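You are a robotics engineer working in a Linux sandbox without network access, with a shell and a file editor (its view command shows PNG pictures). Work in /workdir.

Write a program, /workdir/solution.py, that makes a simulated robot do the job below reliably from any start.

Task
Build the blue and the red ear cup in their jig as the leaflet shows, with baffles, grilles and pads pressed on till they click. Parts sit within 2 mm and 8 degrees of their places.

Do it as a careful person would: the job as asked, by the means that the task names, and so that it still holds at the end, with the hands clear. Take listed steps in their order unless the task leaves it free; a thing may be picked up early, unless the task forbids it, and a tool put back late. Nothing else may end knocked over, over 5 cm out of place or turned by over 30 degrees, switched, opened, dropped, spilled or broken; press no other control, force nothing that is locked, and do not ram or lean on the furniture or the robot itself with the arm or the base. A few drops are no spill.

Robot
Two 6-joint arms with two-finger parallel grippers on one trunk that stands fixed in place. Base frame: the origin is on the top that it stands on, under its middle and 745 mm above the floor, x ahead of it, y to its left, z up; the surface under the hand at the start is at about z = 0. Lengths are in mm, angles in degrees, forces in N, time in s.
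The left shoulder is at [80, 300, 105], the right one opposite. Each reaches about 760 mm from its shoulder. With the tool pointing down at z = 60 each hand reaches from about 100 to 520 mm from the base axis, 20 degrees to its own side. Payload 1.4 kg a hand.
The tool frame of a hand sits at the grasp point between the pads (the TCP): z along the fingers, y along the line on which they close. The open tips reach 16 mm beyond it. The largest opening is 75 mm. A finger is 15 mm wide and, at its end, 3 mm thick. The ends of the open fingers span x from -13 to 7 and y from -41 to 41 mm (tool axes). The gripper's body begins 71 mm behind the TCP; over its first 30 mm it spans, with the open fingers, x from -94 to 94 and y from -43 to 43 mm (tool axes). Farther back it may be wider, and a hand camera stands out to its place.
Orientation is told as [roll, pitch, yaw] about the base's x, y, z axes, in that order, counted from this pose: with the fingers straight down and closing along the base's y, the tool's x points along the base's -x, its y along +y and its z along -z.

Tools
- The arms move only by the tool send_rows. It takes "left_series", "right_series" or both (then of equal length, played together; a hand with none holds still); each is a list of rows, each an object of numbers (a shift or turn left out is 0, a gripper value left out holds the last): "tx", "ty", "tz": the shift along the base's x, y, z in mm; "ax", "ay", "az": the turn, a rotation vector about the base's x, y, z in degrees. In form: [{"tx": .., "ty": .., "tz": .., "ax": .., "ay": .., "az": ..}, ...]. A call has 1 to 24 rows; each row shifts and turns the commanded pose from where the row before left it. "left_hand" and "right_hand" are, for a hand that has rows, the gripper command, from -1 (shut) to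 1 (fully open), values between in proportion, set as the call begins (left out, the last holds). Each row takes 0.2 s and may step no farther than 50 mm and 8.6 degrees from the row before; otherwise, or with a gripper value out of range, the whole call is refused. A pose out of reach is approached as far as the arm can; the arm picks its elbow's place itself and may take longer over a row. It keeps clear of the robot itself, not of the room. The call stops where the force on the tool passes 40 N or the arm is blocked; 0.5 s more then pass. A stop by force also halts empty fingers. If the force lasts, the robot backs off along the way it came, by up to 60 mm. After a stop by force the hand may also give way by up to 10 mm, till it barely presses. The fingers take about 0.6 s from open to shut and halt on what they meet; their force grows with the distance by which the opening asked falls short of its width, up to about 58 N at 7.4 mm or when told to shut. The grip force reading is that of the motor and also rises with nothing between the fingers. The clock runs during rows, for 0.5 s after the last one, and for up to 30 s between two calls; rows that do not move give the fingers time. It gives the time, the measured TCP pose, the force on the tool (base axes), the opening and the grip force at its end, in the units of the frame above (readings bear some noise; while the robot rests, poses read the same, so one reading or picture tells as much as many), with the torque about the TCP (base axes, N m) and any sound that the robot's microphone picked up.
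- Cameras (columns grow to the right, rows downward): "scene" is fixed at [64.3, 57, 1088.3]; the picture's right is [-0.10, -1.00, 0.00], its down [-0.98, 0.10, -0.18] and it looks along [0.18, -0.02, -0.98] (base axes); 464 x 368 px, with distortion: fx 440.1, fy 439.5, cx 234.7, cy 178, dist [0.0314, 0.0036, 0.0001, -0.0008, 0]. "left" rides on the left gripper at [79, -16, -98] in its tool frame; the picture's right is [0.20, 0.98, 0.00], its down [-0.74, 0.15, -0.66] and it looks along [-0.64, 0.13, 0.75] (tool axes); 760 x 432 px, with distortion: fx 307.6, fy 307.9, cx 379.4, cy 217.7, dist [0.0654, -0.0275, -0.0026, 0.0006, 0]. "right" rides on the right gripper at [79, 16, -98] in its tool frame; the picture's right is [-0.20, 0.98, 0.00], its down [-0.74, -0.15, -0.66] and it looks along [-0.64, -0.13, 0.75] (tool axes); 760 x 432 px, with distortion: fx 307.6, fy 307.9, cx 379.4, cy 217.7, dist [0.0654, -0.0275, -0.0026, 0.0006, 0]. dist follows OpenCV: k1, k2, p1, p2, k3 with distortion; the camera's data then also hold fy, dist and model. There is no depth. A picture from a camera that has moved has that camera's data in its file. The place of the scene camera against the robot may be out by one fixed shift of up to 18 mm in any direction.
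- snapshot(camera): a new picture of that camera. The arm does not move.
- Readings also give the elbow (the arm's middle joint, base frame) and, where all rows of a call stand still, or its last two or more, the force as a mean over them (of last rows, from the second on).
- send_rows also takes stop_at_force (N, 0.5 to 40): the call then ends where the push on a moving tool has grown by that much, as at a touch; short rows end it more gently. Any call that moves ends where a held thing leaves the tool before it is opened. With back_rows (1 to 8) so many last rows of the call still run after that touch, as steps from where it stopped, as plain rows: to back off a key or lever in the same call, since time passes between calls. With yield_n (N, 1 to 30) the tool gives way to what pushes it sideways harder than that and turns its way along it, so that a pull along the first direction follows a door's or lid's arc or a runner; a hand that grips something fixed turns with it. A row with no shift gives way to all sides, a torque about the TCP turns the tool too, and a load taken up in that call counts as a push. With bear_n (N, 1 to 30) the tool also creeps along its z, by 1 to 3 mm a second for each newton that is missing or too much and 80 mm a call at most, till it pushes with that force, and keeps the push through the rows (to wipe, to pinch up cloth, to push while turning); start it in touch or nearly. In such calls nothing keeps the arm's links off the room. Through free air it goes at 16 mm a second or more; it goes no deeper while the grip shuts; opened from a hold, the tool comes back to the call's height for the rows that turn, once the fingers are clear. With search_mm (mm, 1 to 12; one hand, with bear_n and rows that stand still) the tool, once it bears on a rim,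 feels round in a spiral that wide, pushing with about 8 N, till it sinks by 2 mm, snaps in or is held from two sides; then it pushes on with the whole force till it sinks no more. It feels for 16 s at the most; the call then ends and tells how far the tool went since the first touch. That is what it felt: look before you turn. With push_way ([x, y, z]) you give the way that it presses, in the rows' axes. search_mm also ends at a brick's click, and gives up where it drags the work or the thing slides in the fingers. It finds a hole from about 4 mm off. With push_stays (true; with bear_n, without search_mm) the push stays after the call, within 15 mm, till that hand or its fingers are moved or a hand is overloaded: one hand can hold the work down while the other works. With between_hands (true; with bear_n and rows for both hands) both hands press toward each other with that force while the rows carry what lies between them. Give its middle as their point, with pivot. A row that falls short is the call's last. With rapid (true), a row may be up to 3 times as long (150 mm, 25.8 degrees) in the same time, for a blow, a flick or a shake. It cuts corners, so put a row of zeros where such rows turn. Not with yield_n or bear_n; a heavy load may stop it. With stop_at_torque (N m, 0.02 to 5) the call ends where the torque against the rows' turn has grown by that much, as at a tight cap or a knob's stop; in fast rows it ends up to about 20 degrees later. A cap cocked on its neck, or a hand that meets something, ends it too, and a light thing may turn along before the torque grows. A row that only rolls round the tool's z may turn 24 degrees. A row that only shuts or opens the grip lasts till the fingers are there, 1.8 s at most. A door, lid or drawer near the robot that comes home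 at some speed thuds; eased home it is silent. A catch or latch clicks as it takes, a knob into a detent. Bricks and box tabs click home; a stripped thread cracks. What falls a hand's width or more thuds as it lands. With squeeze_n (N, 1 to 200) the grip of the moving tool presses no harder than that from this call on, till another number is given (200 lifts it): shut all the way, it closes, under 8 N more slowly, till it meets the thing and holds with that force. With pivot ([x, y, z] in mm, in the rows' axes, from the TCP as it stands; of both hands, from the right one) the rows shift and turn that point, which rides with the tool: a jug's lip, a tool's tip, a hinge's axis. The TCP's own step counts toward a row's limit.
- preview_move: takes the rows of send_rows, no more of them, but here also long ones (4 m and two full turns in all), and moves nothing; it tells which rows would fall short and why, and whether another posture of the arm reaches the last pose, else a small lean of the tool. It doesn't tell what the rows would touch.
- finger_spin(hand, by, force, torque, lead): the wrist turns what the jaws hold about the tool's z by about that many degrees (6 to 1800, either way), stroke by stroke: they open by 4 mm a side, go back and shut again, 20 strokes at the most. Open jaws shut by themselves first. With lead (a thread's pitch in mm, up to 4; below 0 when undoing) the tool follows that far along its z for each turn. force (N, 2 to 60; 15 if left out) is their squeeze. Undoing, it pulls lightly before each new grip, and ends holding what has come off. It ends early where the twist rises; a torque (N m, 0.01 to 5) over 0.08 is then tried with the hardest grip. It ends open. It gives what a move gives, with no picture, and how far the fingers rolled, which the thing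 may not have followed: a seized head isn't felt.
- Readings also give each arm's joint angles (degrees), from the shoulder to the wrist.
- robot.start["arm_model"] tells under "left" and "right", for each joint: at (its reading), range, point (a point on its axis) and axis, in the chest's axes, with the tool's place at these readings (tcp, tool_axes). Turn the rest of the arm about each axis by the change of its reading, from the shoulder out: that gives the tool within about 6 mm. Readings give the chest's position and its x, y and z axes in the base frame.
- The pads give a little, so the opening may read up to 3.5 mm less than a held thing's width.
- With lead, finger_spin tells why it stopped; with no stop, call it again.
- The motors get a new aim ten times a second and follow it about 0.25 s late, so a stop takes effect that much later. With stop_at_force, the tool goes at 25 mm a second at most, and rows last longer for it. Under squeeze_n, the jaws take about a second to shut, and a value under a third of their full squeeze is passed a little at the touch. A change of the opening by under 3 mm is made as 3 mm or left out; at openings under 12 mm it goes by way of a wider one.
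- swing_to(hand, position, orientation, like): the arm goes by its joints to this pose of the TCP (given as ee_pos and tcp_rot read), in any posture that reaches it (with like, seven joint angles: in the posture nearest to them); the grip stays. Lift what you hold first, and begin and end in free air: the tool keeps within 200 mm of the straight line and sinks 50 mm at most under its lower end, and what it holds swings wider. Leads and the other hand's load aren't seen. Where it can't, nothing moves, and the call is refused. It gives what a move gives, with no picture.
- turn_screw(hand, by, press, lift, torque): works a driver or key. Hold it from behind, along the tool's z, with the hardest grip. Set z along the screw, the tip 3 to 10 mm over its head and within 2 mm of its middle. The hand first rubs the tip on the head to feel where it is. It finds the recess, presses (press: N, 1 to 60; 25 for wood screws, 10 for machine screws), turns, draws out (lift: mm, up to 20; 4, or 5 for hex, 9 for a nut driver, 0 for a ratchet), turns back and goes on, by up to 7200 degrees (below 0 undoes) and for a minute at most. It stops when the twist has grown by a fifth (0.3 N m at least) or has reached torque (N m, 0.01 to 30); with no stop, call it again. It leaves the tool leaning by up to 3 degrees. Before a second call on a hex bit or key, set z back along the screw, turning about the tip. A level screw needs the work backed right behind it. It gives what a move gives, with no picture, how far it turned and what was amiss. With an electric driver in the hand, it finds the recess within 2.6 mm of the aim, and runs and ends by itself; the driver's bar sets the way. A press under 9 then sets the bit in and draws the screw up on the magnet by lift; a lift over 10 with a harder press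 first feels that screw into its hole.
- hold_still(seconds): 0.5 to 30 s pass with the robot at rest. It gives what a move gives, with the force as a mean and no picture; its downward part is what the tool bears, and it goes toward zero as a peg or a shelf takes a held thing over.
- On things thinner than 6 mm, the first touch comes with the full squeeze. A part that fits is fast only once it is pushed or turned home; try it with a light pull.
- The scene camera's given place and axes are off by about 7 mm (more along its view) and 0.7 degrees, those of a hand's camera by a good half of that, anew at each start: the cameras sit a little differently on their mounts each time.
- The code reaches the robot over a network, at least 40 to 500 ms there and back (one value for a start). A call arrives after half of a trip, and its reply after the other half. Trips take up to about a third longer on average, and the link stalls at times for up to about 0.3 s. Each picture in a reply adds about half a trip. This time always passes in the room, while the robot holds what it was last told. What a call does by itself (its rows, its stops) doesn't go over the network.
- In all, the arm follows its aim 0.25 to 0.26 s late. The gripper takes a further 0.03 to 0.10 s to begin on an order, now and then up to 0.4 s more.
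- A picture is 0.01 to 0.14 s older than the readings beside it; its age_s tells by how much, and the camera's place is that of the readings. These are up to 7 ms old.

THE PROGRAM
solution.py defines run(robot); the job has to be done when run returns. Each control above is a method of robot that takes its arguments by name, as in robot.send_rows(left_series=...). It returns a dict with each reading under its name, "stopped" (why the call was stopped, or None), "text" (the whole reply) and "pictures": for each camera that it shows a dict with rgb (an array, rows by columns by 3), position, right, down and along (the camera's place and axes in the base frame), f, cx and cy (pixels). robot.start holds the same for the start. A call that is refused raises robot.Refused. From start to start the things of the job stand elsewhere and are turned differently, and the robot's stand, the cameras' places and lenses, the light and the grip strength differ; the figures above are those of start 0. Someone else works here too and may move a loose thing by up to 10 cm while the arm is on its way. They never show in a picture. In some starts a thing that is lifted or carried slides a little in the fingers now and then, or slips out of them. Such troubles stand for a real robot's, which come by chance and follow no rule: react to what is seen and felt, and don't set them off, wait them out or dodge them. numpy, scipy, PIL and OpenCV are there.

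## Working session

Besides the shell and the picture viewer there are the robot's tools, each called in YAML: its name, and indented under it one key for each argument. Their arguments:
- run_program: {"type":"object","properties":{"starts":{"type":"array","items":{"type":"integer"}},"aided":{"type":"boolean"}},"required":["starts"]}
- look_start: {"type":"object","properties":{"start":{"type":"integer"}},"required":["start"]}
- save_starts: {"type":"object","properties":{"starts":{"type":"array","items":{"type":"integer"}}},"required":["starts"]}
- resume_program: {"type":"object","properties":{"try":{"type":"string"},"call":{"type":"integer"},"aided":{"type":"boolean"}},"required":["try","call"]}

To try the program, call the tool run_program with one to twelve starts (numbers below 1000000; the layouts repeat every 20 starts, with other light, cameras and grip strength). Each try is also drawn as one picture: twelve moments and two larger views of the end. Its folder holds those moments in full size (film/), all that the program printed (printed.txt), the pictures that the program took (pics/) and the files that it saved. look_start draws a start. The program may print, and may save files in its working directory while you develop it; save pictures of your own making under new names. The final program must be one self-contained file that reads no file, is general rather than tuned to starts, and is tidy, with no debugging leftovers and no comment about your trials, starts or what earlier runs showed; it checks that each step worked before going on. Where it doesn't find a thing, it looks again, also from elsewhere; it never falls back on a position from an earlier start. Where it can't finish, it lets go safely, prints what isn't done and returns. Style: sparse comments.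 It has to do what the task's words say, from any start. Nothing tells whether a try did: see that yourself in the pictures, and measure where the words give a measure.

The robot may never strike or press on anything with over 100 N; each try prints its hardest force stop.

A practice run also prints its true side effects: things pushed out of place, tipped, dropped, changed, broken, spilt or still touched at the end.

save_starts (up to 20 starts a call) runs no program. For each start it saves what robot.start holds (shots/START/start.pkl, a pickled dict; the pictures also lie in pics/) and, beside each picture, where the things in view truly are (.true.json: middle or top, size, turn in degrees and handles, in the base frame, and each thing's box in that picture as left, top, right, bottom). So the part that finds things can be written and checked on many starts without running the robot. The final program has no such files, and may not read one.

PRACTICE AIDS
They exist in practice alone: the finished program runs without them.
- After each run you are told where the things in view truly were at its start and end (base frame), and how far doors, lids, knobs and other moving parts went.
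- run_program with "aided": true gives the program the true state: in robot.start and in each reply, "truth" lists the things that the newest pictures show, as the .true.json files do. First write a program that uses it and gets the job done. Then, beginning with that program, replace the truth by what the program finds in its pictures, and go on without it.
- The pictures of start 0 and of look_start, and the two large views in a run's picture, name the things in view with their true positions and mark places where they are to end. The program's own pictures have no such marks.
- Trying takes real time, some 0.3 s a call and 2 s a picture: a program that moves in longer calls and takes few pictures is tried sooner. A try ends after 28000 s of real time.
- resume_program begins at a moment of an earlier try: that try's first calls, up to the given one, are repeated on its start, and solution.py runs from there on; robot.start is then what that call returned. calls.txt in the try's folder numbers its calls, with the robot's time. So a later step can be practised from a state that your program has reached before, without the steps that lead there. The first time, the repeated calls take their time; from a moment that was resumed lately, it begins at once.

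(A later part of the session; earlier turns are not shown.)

View /tmp/s0.png

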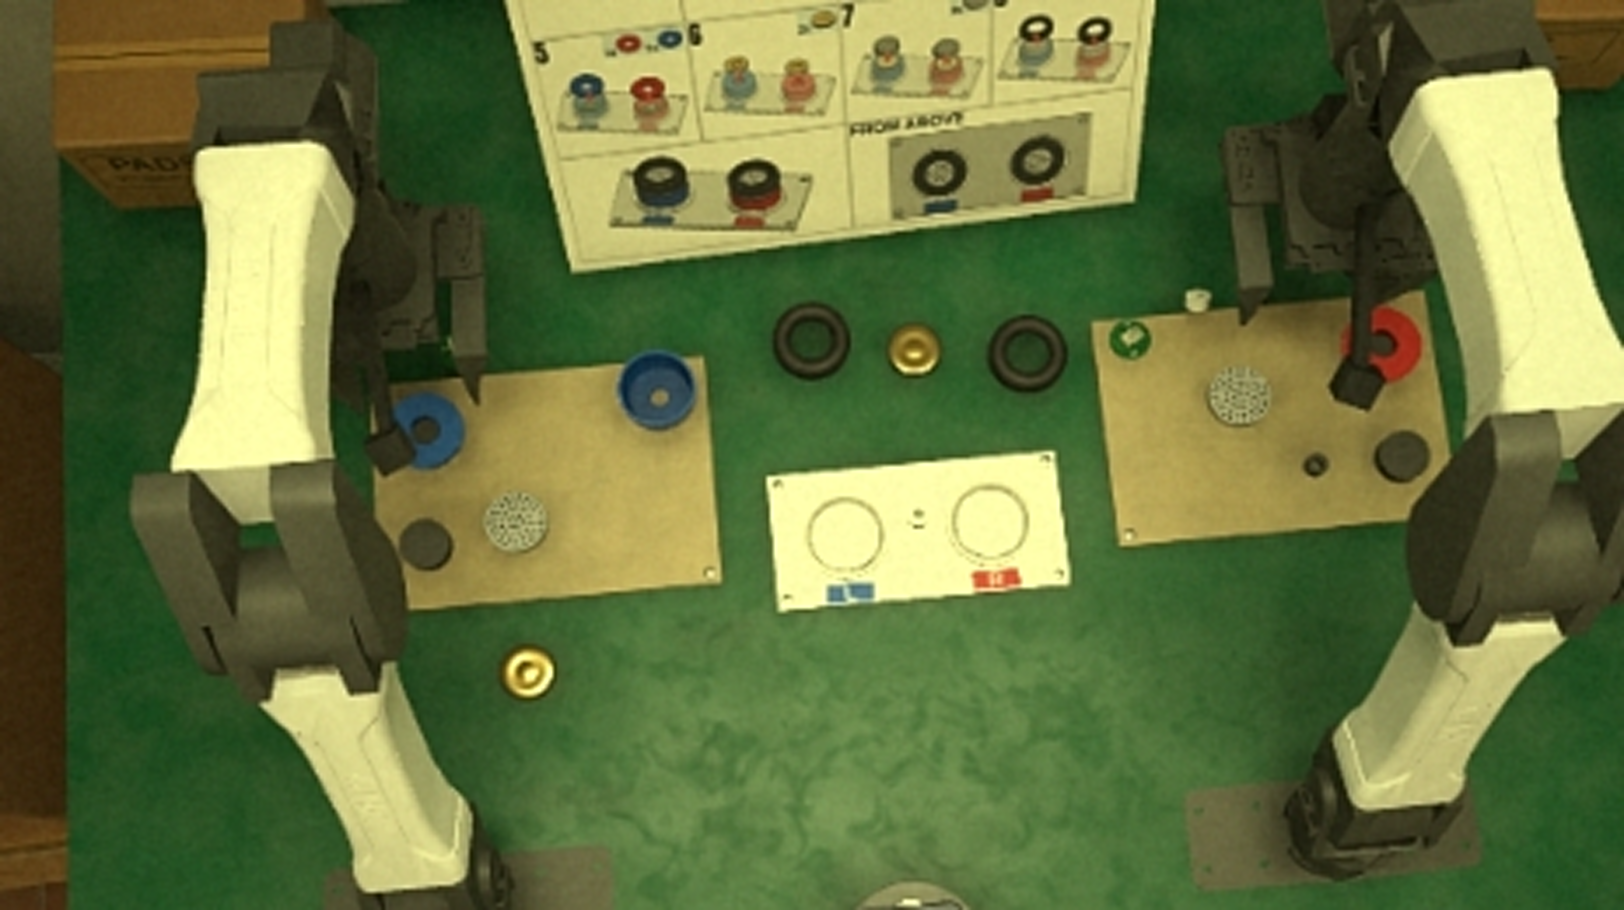

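View /tmp/m0.png

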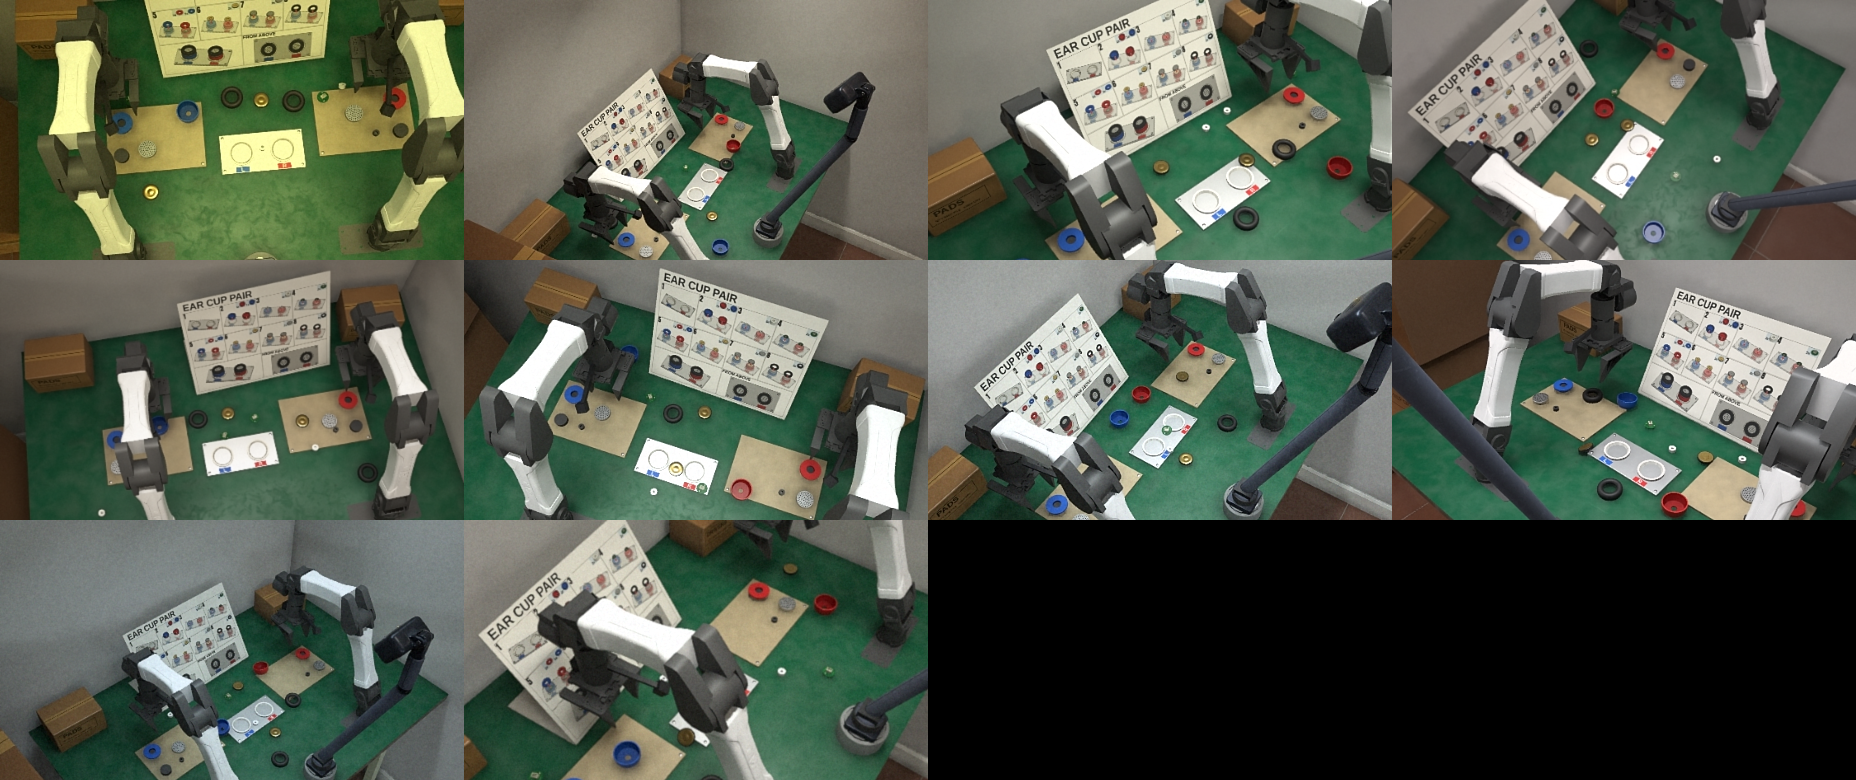

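View /tmp/m1.png

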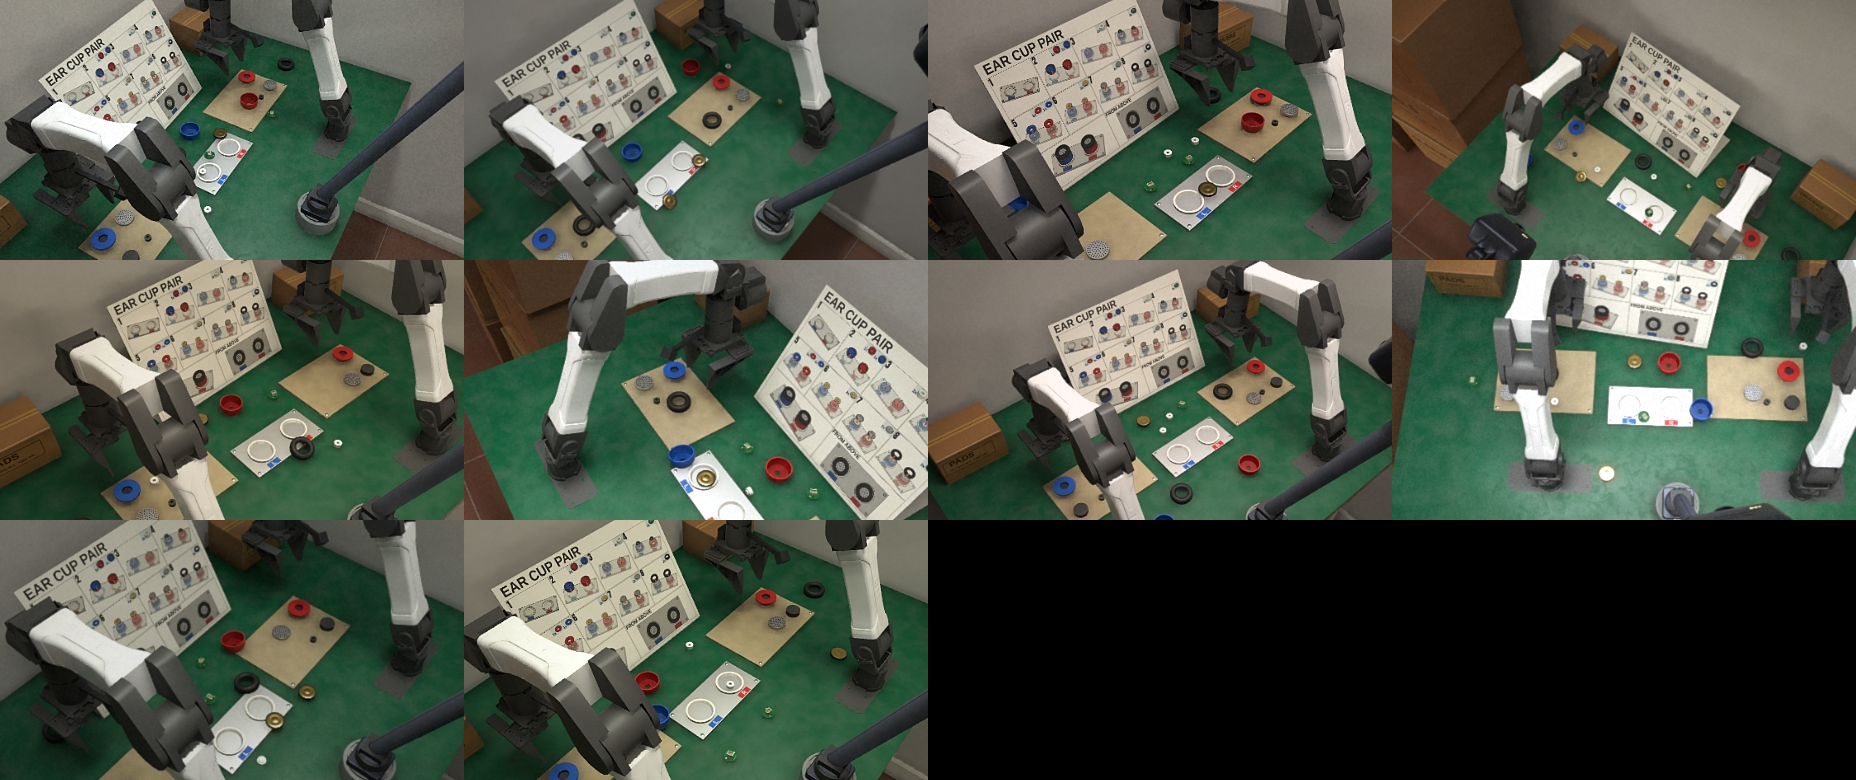

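```bash
cd /workdir; cat > /tmp/tab.py <<'E'
import json,pickle
import numpy as np
import cv2
img=np.full((800,1400,3),255,np.uint8)
cols={'cup shell':(255,0,0),'lamp lens':(0,200,200),'round lamp board':(0,160,0),'speaker driver':(0,120,255),'baffle ring':(200,0,200),'speaker grille':(128,128,128),'ear pad':(0,0,0)}
for i in range(20):
    t=json.load(open(f'shots/{i}/pics/000_scene.true.json'))['things']
    d=pickle.load(open(f'shots/{i}/start.pkl','rb'))
    print('==',i, d['pictures']['scene']['position'], d['pictures']['scene']['f'], [ (round(d['pictures'][c]['f']),d['pictures'][c]['rgb'].shape) for c in ('left','right')], d['left_ee_pos'], d['right_ee_pos'])
    print('  '+' | '.join(f"{x['name'].split()[-1]} {int(x['centre'][0])},{int(x['centre'][1])},{int(x['centre'][2])}"+(f" T{x['tilt']}" if x['tilt'] else '') for x in t))
    for x in t:
        if x['name'] in cols:
            cv2.circle(img,(int(700-x['centre'][1]),int(700-x['centre'][0])),6,cols[x['name']],-1)
for k in range(-6,7): cv2.line(img,(700+100*k,0),(700+100*k,800),(200,200,200)); cv2.line(img,(0,700+100*k),(1400,700+100*k),(200,200,200))
cv2.circle(img,(400,620),30,(0,0,255));cv2.circle(img,(1000,620),30,(0,0,255))
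cv2.imwrite('/tmp/map.png',img)
E
python3 /tmp/tab.py
```

```text
== 0 [  64.3   57.  1088.3] 440.1 [(308, (432, 760, 3)), (308, (432, 760, 3))] [397.3, 293.9, 105.3] [397.1, -295.2, 122.6]
  shell 413,142,18 | lens 306,-36,13 | board 463,285,7 | driver 220,249,6 | shell 524,-395,12 | lens 448,-256,8 T43 | board 423,-203,13 | driver 431,-46,6 | ring 399,310,18 | grille 328,250,11 T4 | pad 445,28,8 | ring 399,-380,18 | grille 373,-276,10 | pad 420,-128,8 | carton 657,445,50 | carton 657,-505,50
== 1 [-270.1  970.6 1414.1] 504.4 [(308, (432, 760, 3)), (308, (432, 760, 3))] [397.2, 294.3, 104.5] [397.9, -294.6, 122.1]
  shell 114,128,12 | lens 507,291,5 | driver 201,23,6 | shell 286,-313,18 | board 395,-130,7 | driver 500,-406,6 | ring 399,260,18 | grille 317,265,16 | pad 496,220,8 | ring 399,-430,18 | grille 317,-435,16 | pad 266,-219,12 T7 | leaflet 600,-89,133 | carton 657,395,50 | carton 657,-555,50
== 2 [-111.5  467.1  919.1] 477.6 [(308, (432, 760, 3)), (308, (432, 760, 3))] [397.7, 293.5, 114.6] [398.5, -294.5, 122.0]
  shell 400,428,12 | lens 465,-130,5 | board 229,399,7 | driver 437,37,6 | shell 171,-287,12 | lens 475,-212,5 | board 468,-451,7 | driver 322,-133,14 | ring 399,310,18 | grille 397,181,10 | pad 211,-23,8 | ring 399,-380,18 | grille 317,-385,16 | pad 291,-229,14 | carton 657,445,50 | leaflet 611,-54,133
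== 3 [  71.5  352.1 1054.3] 405.5 [(308, (432, 760, 3)), (308, (432, 760, 3))] [397.7, 294.0, 108.5] [397.9, -294.6, 121.6]
  shell 127,149,12 | lens 392,460,5 | board 163,-17,7 | driver 415,26,6 | shell 440,-70,12 | lens 96,-122,5 | board 448,-135,7 T20 | driver 357,-67,6 T3 | ring 399,360,18 | grille 317,365,16 | pad 372,249,14 | ring 400,-331,18 | grille 315,-267,12 T5 | pad 600,-214,8 | leaflet 622,74,133 | carton 657,-455,50
== 4 [-119.6  161.6 1407.8] 504.4 [(308, (432, 760, 3)), (308, (432, 760, 3))] [397.3, 294.0, 114.4] [398.1, -295.0, 121.9]
  shell 419,285,18 | lens 195,476,5 | board 359,100,7 T20 | driver 426,79,6 | shell 505,-350,12 | lens 273,-152,11 | board 399,3,7 | driver 360,-133,12 | ring 399,411,18 | grille 317,415,16 | pad 424,169,8 | ring 399,-280,18 | grille 347,-212,10 | pad 174,-283,8 | carton 657,-405,50 | leaflet 613,-43,133
== 5 [ 66.1 -69.6 980. ] 367.9 [(308, (432, 760, 3)), (308, (432, 760, 3))] [396.7, 293.8, 114.2] [398.2, -294.1, 121.6]
  shell 572,313,12 | lens 210,97,5 | board 466,206,7 | driver 286,61,14 | shell 287,-120,18 | lens 207,-285,5 | board 259,-21,15 | driver 470,42,6 | ring 399,410,18 | grille 374,316,10 | pad 438,126,8 | ring 399,-280,18 | grille 317,-285,16 | pad 179,-159,8 | carton 657,-405,50 | leaflet 627,26,133
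== 6 [-189.3  649.8 1149.8] 504.4 [(308, (432, 760, 3)), (308, (432, 760, 3))] [397.0, 294.1, 113.9] [398.1, -295.1, 121.9]
  shell 436,-60,12 | lens 350,365,5 | board 133,183,7 | driver 200,-48,6 | shell 437,-174,12 | lens 251,-47,13 | board 297,-100,15 T20 | driver 373,-305,12 | ring 399,260,18 | grille 317,265,16 | ring 399,-430,18 | grille 317,-435,16 | pad 167,-222,8 | carton 657,395,50 | leaflet 605,-6,133 | carton 657,-555,50
== 7 [-290.7 -393.7  727.3] 432.6 [(308, (432, 760, 3)), (308, (432, 760, 3))] [397.4, 294.3, 114.3] [397.2, -294.9, 121.9]
  shell 462,224,15 T8 | lens 391,20,5 | board 432,119,7 | driver 255,180,9 T28 | shell 245,-89,12 | lens 469,-129,5 | board 173,-214,7 | driver 417,-59,6 | ring 398,409,18 | grille 317,415,16 | pad 423,317,14 | ring 399,-280,18 | grille 379,-199,10 | pad 195,50,8 | carton 657,-405,50 | leaflet 618,26,133
== 8 [-488.4  748.4 1376.9] 504.4 [(308, (432, 760, 3)), (308, (432, 760, 3))] [398.8, 294.9, 116.9] [398.4, -294.1, 123.7]
  shell 327,128,18 T17 | lens 492,223,5 | board 430,96,7 | driver 440,-42,6 | shell 446,-158,17 T15 | lens 271,26,13 | board 426,16,7 | driver 202,-1,6 | ring 399,360,18 | grille 363,282,10 | pad 115,61,8 | ring 399,-330,18 | grille 317,-335,16 | pad 262,-144,12 T8 | carton 657,-455,50 | carton 657,495,50
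== 9 [-20.3 633.6 930. ] 498.0 [(308, (432, 760, 3)), (308, (432, 760, 3))] [396.9, 294.0, 114.1] [397.7, -294.8, 121.8]
  shell 364,336,18 | lens 429,133,5 | board 487,478,7 | driver 293,227,11 T35 | shell 237,-290,12 | lens 219,-44,5 | board 131,-111,7 | driver 379,-360,6 | ring 399,460,18 | grille 317,465,16 | pad 183,291,8 | ring 399,-230,18 | grille 317,-235,16 | pad 364,39,13 T11 | leaflet 587,175,133 | carton 657,-355,50
== 10 [-89.2 556.6 826.3] 393.2 [(308, (432, 760, 3)), (308, (432, 760, 3))] [397.6, 294.4, 113.9] [397.9, -295.4, 122.1]
  shell 423,-84,12 | lens 239,118,5 | board 327,-34,15 | driver 223,396,6 | shell 336,-278,18 | lens 311,26,13 | board 255,-274,7 | driver 343,-117,14 | ring 399,310,18 | grille 399,237,10 | pad 410,9,8 | ring 399,-380,18 | grille 317,-385,16 | pad 323,-520,8 | leaflet 593,-59,133 | carton 657,445,50
== 11 [-118.3  420.4  923.1] 388.6 [(308, (432, 760, 3)), (308, (432, 760, 3))] [397.1, 294.8, 109.1] [398.1, -295.3, 121.7]
  shell 422,87,12 | lens 267,453,8 T45 | driver 239,129,10 T33 | shell 517,-268,12 | lens 432,-356,5 | board 216,-342,7 | driver 261,-15,14 | ring 399,410,18 | grille 317,415,16 | pad 354,320,14 | ring 399,-280,18 | grille 317,-285,16 | pad 326,-149,14 | carton 657,-405,50 | leaflet 589,40,133 | carton 657,545,50
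== 12 [-130.3  430.6  757. ] 482.0 [(308, (432, 760, 3)), (308, (432, 760, 3))] [397.8, 293.6, 105.1] [398.4, -294.3, 125.3]
  shell 538,175,12 | lens 432,-164,5 | board 388,-62,7 | driver 438,312,6 | shell 351,-376,18 | lens 416,-240,5 | board 384,-182,7 | driver 288,-133,14 | ring 399,210,18 | grille 340,127,10 | pad 209,197,8 | ring 399,-480,18 | grille 317,-485,16 | pad 507,-405,8 | carton 657,345,50 | leaflet 617,-96,133
== 13 [-168.  -302.  1438.4] 475.3 [(308, (432, 760, 3)), (308, (432, 760, 3))] [397.5, 294.4, 114.7] [397.8, -294.7, 122.4]
  shell 199,376,12 | lens 403,-12,5 | board 288,-70,15 T20 | driver 262,186,9 T20 | shell 587,-249,12 | lens 313,155,11 | board 440,-125,7 | driver 514,-206,6 | ring 399,310,18 | grille 317,315,16 | pad 430,49,8 | ring 399,-380,18 | grille 317,-385,16 | pad 425,-508,8 | leaflet 600,71,133 | carton 657,445,50
== 14 [-203.1  526.6  870.3] 494.9 [(308, (432, 760, 3)), (308, (432, 760, 3))] [398.4, 294.6, 110.7] [398.5, -294.6, 121.7]
  shell 450,134,17 T12 | lens 386,250,11 | board 166,320,7 | driver 132,207,6 | shell 452,-26,12 | lens 199,-134,5 | board 417,-137,7 | driver 468,60,6 | ring 399,310,18 | grille 317,315,16 | pad 385,430,8 | ring 399,-380,18 | grille 319,-326,12 | pad 240,-57,15 T15 | carton 657,445,50 | leaflet 619,-68,133
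== 15 [  -7.1 -346.8  878.2] 488.0 [(308, (432, 760, 3)), (308, (432, 760, 3))] [397.4, 293.9, 114.4] [398.2, -294.2, 122.2]
  shell 282,179,18 T16 | lens 350,-58,5 | board 421,132,7 | driver 297,107,14 | shell 439,44,12 | lens 357,38,9 T90 | board 469,-34,7 | driver 289,-47,10 T34 | ring 399,410,18 | grille 317,415,16 | pad 358,321,14 | ring 399,-280,18 | pad 462,-188,12 T7 | carton 657,-405,50 | leaflet 613,34,133 | carton 657,545,50
== 16 [-317.4  562.3 1093.2] 504.4 [(308, (432, 760, 3)), (308, (432, 760, 3))] [397.8, 294.4, 113.8] [397.9, -294.5, 121.8]
  shell 153,186,12 | lens 388,-3,5 | board 216,315,7 | driver 545,218,6 | shell 152,-101,12 | lens 418,-52,5 | board 430,-110,7 | driver 450,17,6 | ring 398,310,18 | grille 363,207,10 | pad 200,91,8 | ring 399,-380,18 | grille 314,-287,10 | pad 390,-232,14 | carton 657,445,50 | leaflet 614,-66,133
== 17 [-142.9  107.1 1110.4] 476.4 [(308, (432, 760, 3)), (308, (432, 760, 3))] [397.7, 294.5, 107.0] [398.6, -295.5, 123.7]
  shell 236,-58,19 T3 | lens 247,301,11 | board 298,512,7 | driver 73,166,6 | shell 360,20,12 | lens 424,-324,5 | board 216,80,15 T20 | driver 366,108,6 | ring 349,411,18 | grille 267,415,16 | pad 323,326,14 | ring 348,-279,18 | grille 291,-190,10 | pad 414,-192,12 T7 | leaflet 535,118,133 | carton 607,-405,50
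== 18 [-60.1 478.3 840.6] 475.7 [(308, (432, 760, 3)), (308, (432, 760, 3))] [397.6, 294.5, 114.4] [398.1, -294.4, 121.8]
  shell 381,180,12 | lens 176,190,5 | board 348,59,7 | driver 202,22,14 | shell 405,-94,16 T10 | lens 171,109,5 T180 | board 429,-7,7 | driver 193,-87,6 | ring 349,410,18 | grille 328,323,10 | pad 541,317,8 | ring 348,-281,18 | grille 339,-195,10 | pad 310,-21,14 T11 | carton 607,-405,50 | leaflet 583,25,133
== 19 [-112.6  488.6  817.8] 465.7 [(308, (432, 760, 3)), (308, (432, 760, 3))] [397.7, 294.3, 114.4] [398.0, -294.8, 121.7]
  shell 356,94,17 T4 | lens 290,-80,13 | board 181,64,7 | driver 144,217,6 | shell 439,34,12 | lens 447,-124,5 | board 183,-75,7 | driver 151,-326,6 | ring 399,310,18 | grille 317,315,16 | pad 330,202,14 | ring 399,-380,18 | grille 324,-322,12 T5 | pad 322,-500,8 | carton 657,445,50 | leaflet 599,-18,133
```

View /tmp/map.png

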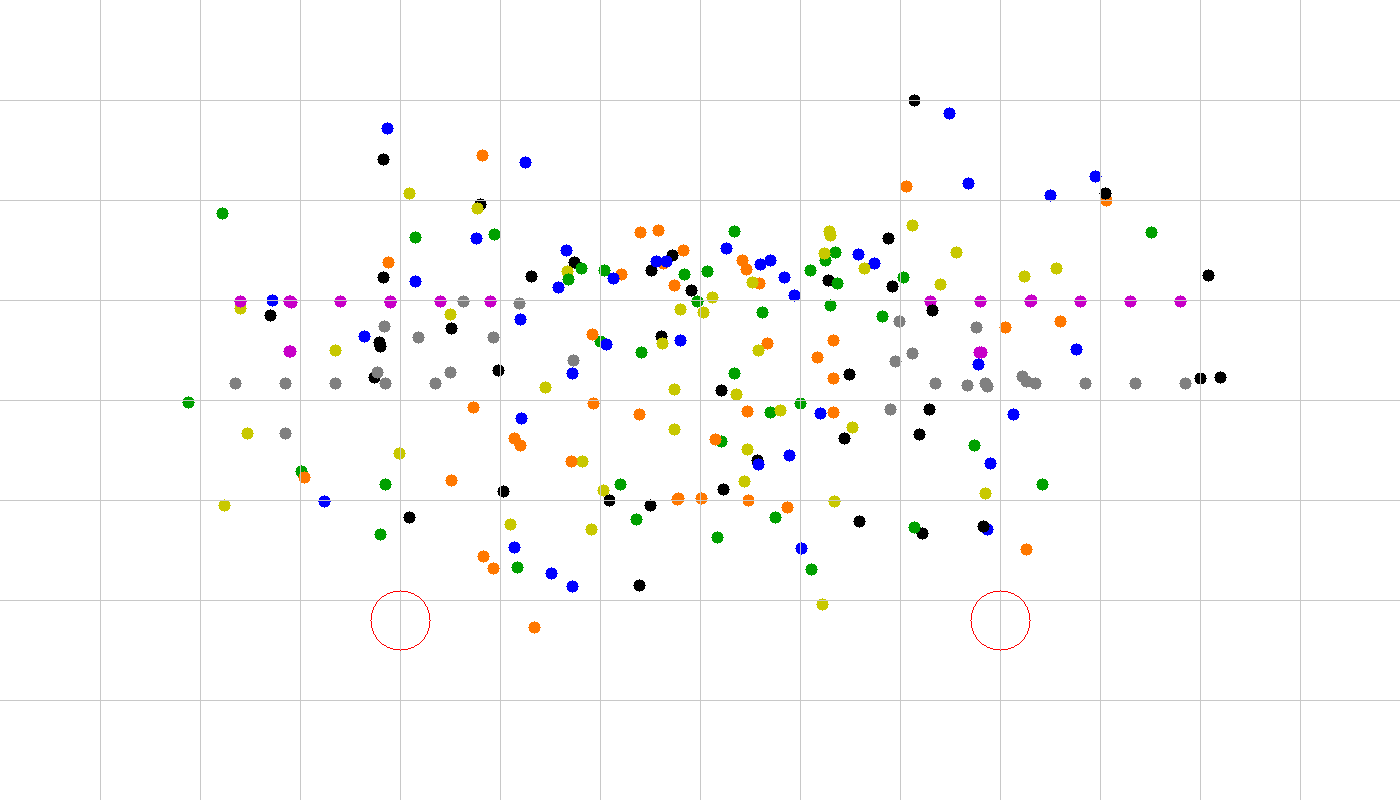

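View /workdir/runs/002_start1/pics/000_scene.png

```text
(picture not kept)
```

```bash
cd /workdir; cat > solution.py <<'E'
import numpy as np, os, sys, time, pickle
from scipy.spatial.transform import Rotation as Rot
D0=np.diag([-1.,1,-1])
def Rm(rpy): return Rot.from_euler('xyz',rpy,degrees=True).as_matrix()@D0
def run(robot):
    print(os.getcwd(), os.listdir('.'), os.path.exists('/workdir/shots'), os.cpu_count(), sys.version)
    print([a for a in dir(robot) if not a.startswith('_')])
    st={'r':robot.start}
    cmd={h:(np.array(robot.start[h+'_ee_pos']),Rm(robot.start[h+'_tcp_rot'])) for h in ('left','right')}
    def go(h,p,rpy,**kw):
        p0,R0=cmd[h]; R=Rm(rpy); p=np.array(p,float)
        rv=Rot.from_matrix(R@R0.T).as_rotvec(degrees=True); d=p-p0
        n=int(max(1,np.ceil(np.linalg.norm(d)/35),np.ceil(np.linalg.norm(rv)/8)))
        rows=[dict(zip(('tx','ty','tz','ax','ay','az'),map(float,np.r_[d/n,rv/n])))]*n
        t=time.time()
        r=robot.send_rows(**{h+'_series':rows},**kw)
        cmd[h]=(p,R); st['r']=r
        print('GO',h,p,rpy,'->',r[h+'_ee_pos'],r[h+'_tcp_rot'],r[h+'_contact_force'],r['time_s'],r['stopped'],list(r['pictures']),round(time.time()-t,2))
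        return r
    def snap(c):
        t=time.time(); r=robot.snapshot(camera=c); print('snap',c,r.get('time_s'),round(time.time()-t,2)); return r
    r=go('left',[380,200,200],[0,0,0]); print(r['text']); print(r.keys())
    r=snap('left'); print(r['text']); print(r.get('truth'))
    go('left',[430,100,200],[0,-30,-10]); snap('left')
    go('left',[480,60,150],[0,-25,-10]); snap('left')
    go('left',[500,0,200],[0,-25,-10]); snap('left')
    go('left',[300,200,200],[0,0,0]);snap('left')
    go('left',[300,50,120],[0,0,0]);snap('left')
    go('left',[300,50,120],[0,30,0]);snap('left')
    go('left',[300,300,200],[0,30,0]);snap('left')
    go('right',[430,-140,200],[0,-30,10]); snap('right')
    go('right',[480,-140,150],[0,-25,10]); snap('right')
    go('right',[500,-140,200],[0,-25,10]); snap('right')
    go('right',[300,-300,200],[0,30,0]);snap('right')
    snap('scene')
E
```

```text
(no output)
```

run_program:
  starts: [0]
  aided: true

```text
start 0: the program ran to its end; ended at 22 s after 25 calls; force stops 0; side effects: none; picture: runs/003_start0/film.png
truly, at the start (base frame, mm): cup shell middle [413.0, 142.0, 18.0], turned -28.0 degrees; lamp lens middle [306.0, -36.0, 13.0], turned -8.0 degrees; round lamp board middle [463.0, 285.0, 7.0], turned 18.0 degrees; speaker driver middle [220.0, 249.0, 6.0], turned 97.0 degrees; cup shell middle [524.0, -395.0, 12.0], turned 29.0 degrees; lamp lens middle [448.0, -256.0, 8.0], turned 19.0 degrees; round lamp board middle [423.0, -203.0, 13.0], turned -57.0 degrees; speaker driver middle [431.0, -46.0, 6.0], turned -120.0 degrees; baffle ring middle [399.0, 310.0, 18.0], turned -90.0 degrees; speaker grille middle [328.0, 250.0, 11.0], turned -102.0 degrees; ear pad middle [445.0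, 28.0, 8.0], turned -92.0 degrees; baffle ring middle [399.0, -380.0, 18.0], turned -90.0 degrees; speaker grille middle [373.0, -276.0, 10.0], turned -75.0 degrees; ear pad middle [420.0, -128.0, 8.0], turned 64.0 degrees; small pad carton middle [657.0, 445.0, 50.0], turned -92.0 degrees; small driver carton middle [657.0, -505.0, 50.0], turned -95.0 degrees
truly, at the end (base frame, mm): cup shell middle [413.0, 142.0, 18.0], turned -28.0 degrees; lamp lens middle [306.0, -36.0, 13.0], turned -8.0 degrees; round lamp board middle [463.0, 285.0, 7.0], turned 18.0 degrees; speaker driver middle [220.0, 249.0, 6.0], turned 97.0 degrees; cup shell middle [524.0, -395.0, 12.0], turned 29.0 degrees; lamp lens middle [448.0, -256.0, 8.0], turned 19.0 degrees; round lamp board middle [423.0, -203.0, 13.0], turned -57.0 degrees; speaker driver middle [431.0, -46.0, 6.0], turned -120.0 degrees; baffle ring middle [399.0, 310.0, 18.0], turned -90.0 degrees; speaker grille middle [328.0, 250.0, 11.0], turned -102.0 degrees; ear pad middle [445.0, 28.0, 8.0], turned -92.0 degrees; speaker grille middle [373.0, -276.0, 10.0], turned -75.0 degrees; ear pad middle [420.0, -128.0, 8.0], turned 64.0 degrees; leaflet middle [620.0, -7.0, 133.0], turned -88.0 degrees; small driver carton middle [657.0, -505.0, 50.0], turned -95.0 degrees
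ame': 'speaker grille', 'centre': [328.0, 250.0, 11.0], 'size': [45.0, 45.0, 8.0], 'yaw': -102.0, 'tilt': 4, 'foot_top_z': [6.0, 17.0]}, {'name': 'ear pad', 'centre': [445.0, 28.0, 8.0], 'size': [58.0, 58.0, 17.0], 'yaw': -92.0, 'tilt': 0, 'foot_top_z': [0.0, 17.0]}, {'name': 'baffle ring', 'centre': [399.0, -380.0, 18.0], 'size': [56.0, 56.0, 8.0], 'yaw': -90.0, 'tilt': 0, 'foot_top_z': [14.0, 22.0]}, {'name': 'speaker grille', 'centre': [373.0, -276.0, 10.0], 'size': [45.0, 45.0, 8.0], 'yaw': -75.0, 'tilt': 0, 'foot_top_z': [6.0, 14.0]}, {'name': 'ear pad', 'centre': [420.0, -128.0, 8.0], 'size': [58.0, 58.0, 17.0], 'yaw': 64.0, 'tilt': 0, 'foot_top_z': [0.0, 17.0]}, {'name': 'small pad carton', 'centre': [657.0, 445.0, 50.0], 'size': [180.0, 130.0, 100.0], 'yaw': -92.0, 'tilt': 0, 'foot_top_z': [0.0, 100.0]}, {'name': 'leaflet', 'centre': [620.0, -7.0, 133.0], 'size': [420.0, 193.0, 265.0], 'yaw': -88.0, 'tilt': 0, 'foot_top_z': [0.0, 265.0]}]
GO left [430. 100. 200.] [0, -30, -10] -> [431.0, 148.6, 146.1] [-0.5, -26.3, -10.5] [6.6, -2.1, 2.9] 3.1 None [] 0.71
snap left None 0.58
GO left [480.  60. 150.] [0, -25, -10] -> [491.0, 109.4, 105.0] [-0.7, -25.7, -10.2] [-6.7, 4.0, -3.3] 4.8 None [] 0.62
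snap left None 0.51
GO left [500.   0. 200.] [0, -25, -10] -> [517.9, 44.3, 161.7] [-2.6, -29.0, -9.7] [-5.5, 3.9, -3.6] 6.5 None [] 0.63
snap left None 0.59
GO left [300. 200. 200.] [0, 0, 0] -> [307.3, 252.1, 151.0] [0.6, 0.3, 0.6] [5.7, -0.7, 2.0] 9.3 None [] 1.12
snap left None 0.53
GO left [300.  50. 120.] [0, 0, 0] -> [302.0, 109.6, 68.9] [0.3, 1.3, -1.1] [-4.4, 4.0, -2.5] 11.4 None [] 0.76
snap left None 0.55
GO left [300.  50. 120.] [0, 30, 0] -> [317.8, 95.3, 62.3] [-1.7, 19.3, -0.3] [-9.4, 3.5, -3.3] 13.2 None [] 0.71
snap left None 0.62
GO left [300. 300. 200.] [0, 30, 0] -> [321.1, 125.0, 63.2] [-2.2, 20.6, 0.1] [6.4, -3.3, -1.2] 14.7 None [] 0.54
snap left None 0.53
GO right [ 430. -140.  200.] [0, -30, 10] -> [424.8, -140.5, 185.9] [-0.1, -26.6, 11.1] [0.4, 0.2, -2.9] 16.9 None [] 0.84
snap right None 0.6
GO right [ 480. -140.  150.] [0, -25, 10] -> [474.6, -142.9, 146.7] [-0.7, -24.1, 9.6] [-9.0, -3.4, -4.9] 18.6 None [] 0.59
snap right None 0.47
GO right [ 500. -140.  200.] [0, -25, 10] -> [508.6, -136.3, 210.6] [0.5, -28.7, 9.2] [-6.8, -2.1, -2.7] 20.1 None [] 0.56
snap right None 0.49
GO right [ 300. -300.  200.] [0, 30, 0] -> [484.4, -153.6, 201.5] [0.2, -21.5, 8.6] [4.2, 1.2, 3.1] 21.5 None [] 0.55
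snap right None 0.51
snap scene None 0.38
```

```bash
cd /workdir/runs/003_start0; ls -R . | head -80; cut -c1-400 printed.txt | head -90; cut -c1-300 calls.txt
```

```text
.:
calls.txt
film
film.png
pics
printed.txt
solution.py

./film:
00_0s.png
01_0s.png
02_6s.png
03_6s.png
04_12s.png
05_12s.png
06_17s.png
07_17s.png
08_22s.png
09_22s.png
10_22s.png
11_22s.png

./pics:
000_left.json
000_left.png
000_right.json
000_right.png
000_scene.json
000_scene.png
002_left.json
002_left.png
004_left.json
004_left.png
006_left.json
006_left.png
009_left.json
009_left.png
011_left.json
011_left.png
013_left.json
013_left.png
016_left.json
016_left.png
018_left.json
018_left.png
021_right.json
021_right.png
023_right.json
023_right.png
025_right.json
025_right.png
027_right.json
027_right.png
028_scene.json
028_scene.png
/workdir/runs/003_start0 ['.link', 'solution.py', 'printed.txt', 'pics'] True 2 3.13.15 (main, Aug  5 2026, 12:25:43) [GCC 15.3.0]
['Refused', 'start']
GO left [380. 200. 200.] [0, 0, 0] -> [404.1, 243.5, 149.4] [-1.2, -3.1, -0.7] [-3.5, 0.8, -3.7] 1.2 None [] 0.56
time_s: 1.2
left_ee_pos: [404.1, 243.5, 149.4]
left_tcp_rot: [-1.2, -3.1, -0.7]
left_contact_force: [-3.5, 0.8, -3.7]
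left_moment: [-0.11, -0.49, -0.05]
left_finger_gap: 74.9
left_grip_force: 0.0
left_joint angles: [8.0, 24.9, 0.0, 68.1, 83.8, 89.2, 7.4]
left_elbow: [189.9, 282.0, 345.1]
left hand out of reach, approached as far as the arm can: row 3 (row 3: joint 4 at its end (1 is at the shoulder); short by 33.0 mm and 0.0 degrees)
right_ee_pos: [397.1, -295.0, 122.6]
right_tcp_rot: [0.5, 1.3, -0.2]
right_contact_force: [-0.1, 0.4, 0.0]
right_moment: [0.03, 0.0, -0.01]
right_finger_gap: 74.9
right_grip_force: 0.1
right_joint angles: [0.5, 25.8, 0.0, 73.7, 81.8, 89.5, 0.7]
right_elbow: [195.1, -299.0, 343.0]
left joints allow a turn about the tool's z of: [130.0, -110.0]
chest position: [-0.2, 0.1, 105.0]
chest axes: [[1.0, 0.0, 0.0], [0.0, 1.0, 0.0], [0.0, 0.0, 1.0]]
dict_keys(['stopped', 'text', 'time_s', 'left_ee_pos', 'left_tcp_rot', 'left_contact_force', 'left_moment', 'left_finger_gap', 'left_grip_force', 'left_joint angles', 'left_elbow', 'left hand out of reach, approached as far as the arm can', 'right_ee_pos', 'right_tcp_rot', 'right_contact_force', 'right_moment', 'right_finger_gap', 'right_grip_force', 'right_joint angles', 'right_elbow', "left join
snap left None 0.58
taken
[{'name': 'cup shell', 'centre': [413.0, 142.0, 18.0], 'size': [56.0, 56.0, 24.0], 'yaw': -28.0, 'tilt': 0, 'foot_top_z': [6.0, 30.0]}, {'name': 'lamp lens', 'centre': [306.0, -36.0, 13.0], 'size': [18.0, 18.0, 11.0], 'yaw': -8.0, 'tilt': 0, 'foot_top_z': [8.0, 19.0]}, {'name': 'round lamp board', 'centre': [463.0, 285.0, 7.0], 'size': [30.0, 30.0, 14.0], 'yaw': 18.0, 'tilt': 0, 'foot_top_z': [0.0
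GO left [430. 100. 200.] [0, -30, -10] -> [431.0, 148.6, 146.1] [-0.5, -26.3, -10.5] [6.6, -2.1, 2.9] 3.1 None [] 0.71
snap left None 0.58
GO left [480.  60. 150.] [0, -25, -10] -> [491.0, 109.4, 105.0] [-0.7, -25.7, -10.2] [-6.7, 4.0, -3.3] 4.8 None [] 0.62
snap left None 0.51
GO left [500.   0. 200.] [0, -25, -10] -> [517.9, 44.3, 161.7] [-2.6, -29.0, -9.7] [-5.5, 3.9, -3.6] 6.5 None [] 0.63
snap left None 0.59
GO left [300. 200. 200.] [0, 0, 0] -> [307.3, 252.1, 151.0] [0.6, 0.3, 0.6] [5.7, -0.7, 2.0] 9.3 None [] 1.12
snap left None 0.53
GO left [300.  50. 120.] [0, 0, 0] -> [302.0, 109.6, 68.9] [0.3, 1.3, -1.1] [-4.4, 4.0, -2.5] 11.4 None [] 0.76
snap left None 0.55
GO left [300.  50. 120.] [0, 30, 0] -> [317.8, 95.3, 62.3] [-1.7, 19.3, -0.3] [-9.4, 3.5, -3.3] 13.2 None [] 0.71
snap left None 0.62
GO left [300. 300. 200.] [0, 30, 0] -> [321.1, 125.0, 63.2] [-2.2, 20.6, 0.1] [6.4, -3.3, -1.2] 14.7 None [] 0.54
snap left None 0.53
GO right [ 430. -140.  200.] [0, -30, 10] -> [424.8, -140.5, 185.9] [-0.1, -26.6, 11.1] [0.4, 0.2, -2.9] 16.9 None [] 0.84
snap right None 0.6
GO right [ 480. -140.  150.] [0, -25, 10] -> [474.6, -142.9, 146.7] [-0.7, -24.1, 9.6] [-9.0, -3.4, -4.9] 18.6 None [] 0.59
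snap right None 0.47
GO right [ 500. -140.  200.] [0, -25, 10] -> [508.6, -136.3, 210.6] [0.5, -28.7, 9.2] [-6.8, -2.1, -2.7] 20.1 None [] 0.56
snap right None 0.49
GO right [ 300. -300.  200.] [0, 30, 0] -> [484.4, -153.6, 201.5] [0.2, -21.5, 8.6] [4.2, 1.2, 3.1] 21.5 None [] 0.55
snap right None 0.51
snap scene None 0.38
1 1.2 s send_rows
2 1.4 s snapshot
3 3.1 s send_rows
4 3.3 s snapshot
5 4.8 s send_rows
6 5.0 s snapshot
7 6.5 s send_rows
8 6.7 s snapshot
9 9.3 s send_rows
10 9.5 s snapshot
11 11.4 s send_rows
12 11.6 s snapshot
13 13.2 s send_rows
14 13.4 s snapshot
15 14.7 s send_rows
16 14.9 s snapshot
17 16.9 s send_rows
18 17.2 s snapshot
19 18.6 s send_rows
20 18.8 s snapshot
21 20.1 s send_rows
22 20.3 s snapshot
23 21.5 s send_rows
24 21.7 s snapshot
25 22.0 s snapshot
```

View /workdir/runs/003_start0/film.png

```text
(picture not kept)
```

```bash
cd /workdir/runs/003_start0/pics; python3 -c "
import cv2, numpy as np
def L(n): return cv2.resize(cv2.imread(n+'.png')[::-1,::-1],None,fx=2,fy=2,interpolation=cv2.INTER_CUBIC)
cv2.imwrite('/tmp/a.png',np.vstack([L('009_left'),L('025_right')]))
cv2.imwrite('/tmp/b.png',np.vstack([L('013_left'),L('016_left')]))
"; cat 013_left.json
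```

```text
{"position": [225.8, 91.9, 168.9], "right": [-0.1948, 0.9808, 0.0041], "down": [0.7476, 0.1458, 0.6479], "along": [0.6349, 0.1293, -0.7616], "f": 307.6, "cx": 379.4, "cy": 217.7, "fy": 307.9, "dist": [0.0654, -0.0275, -0.0026, 0.0006, 0], "model": "radial", "age_s": 0.034}
```

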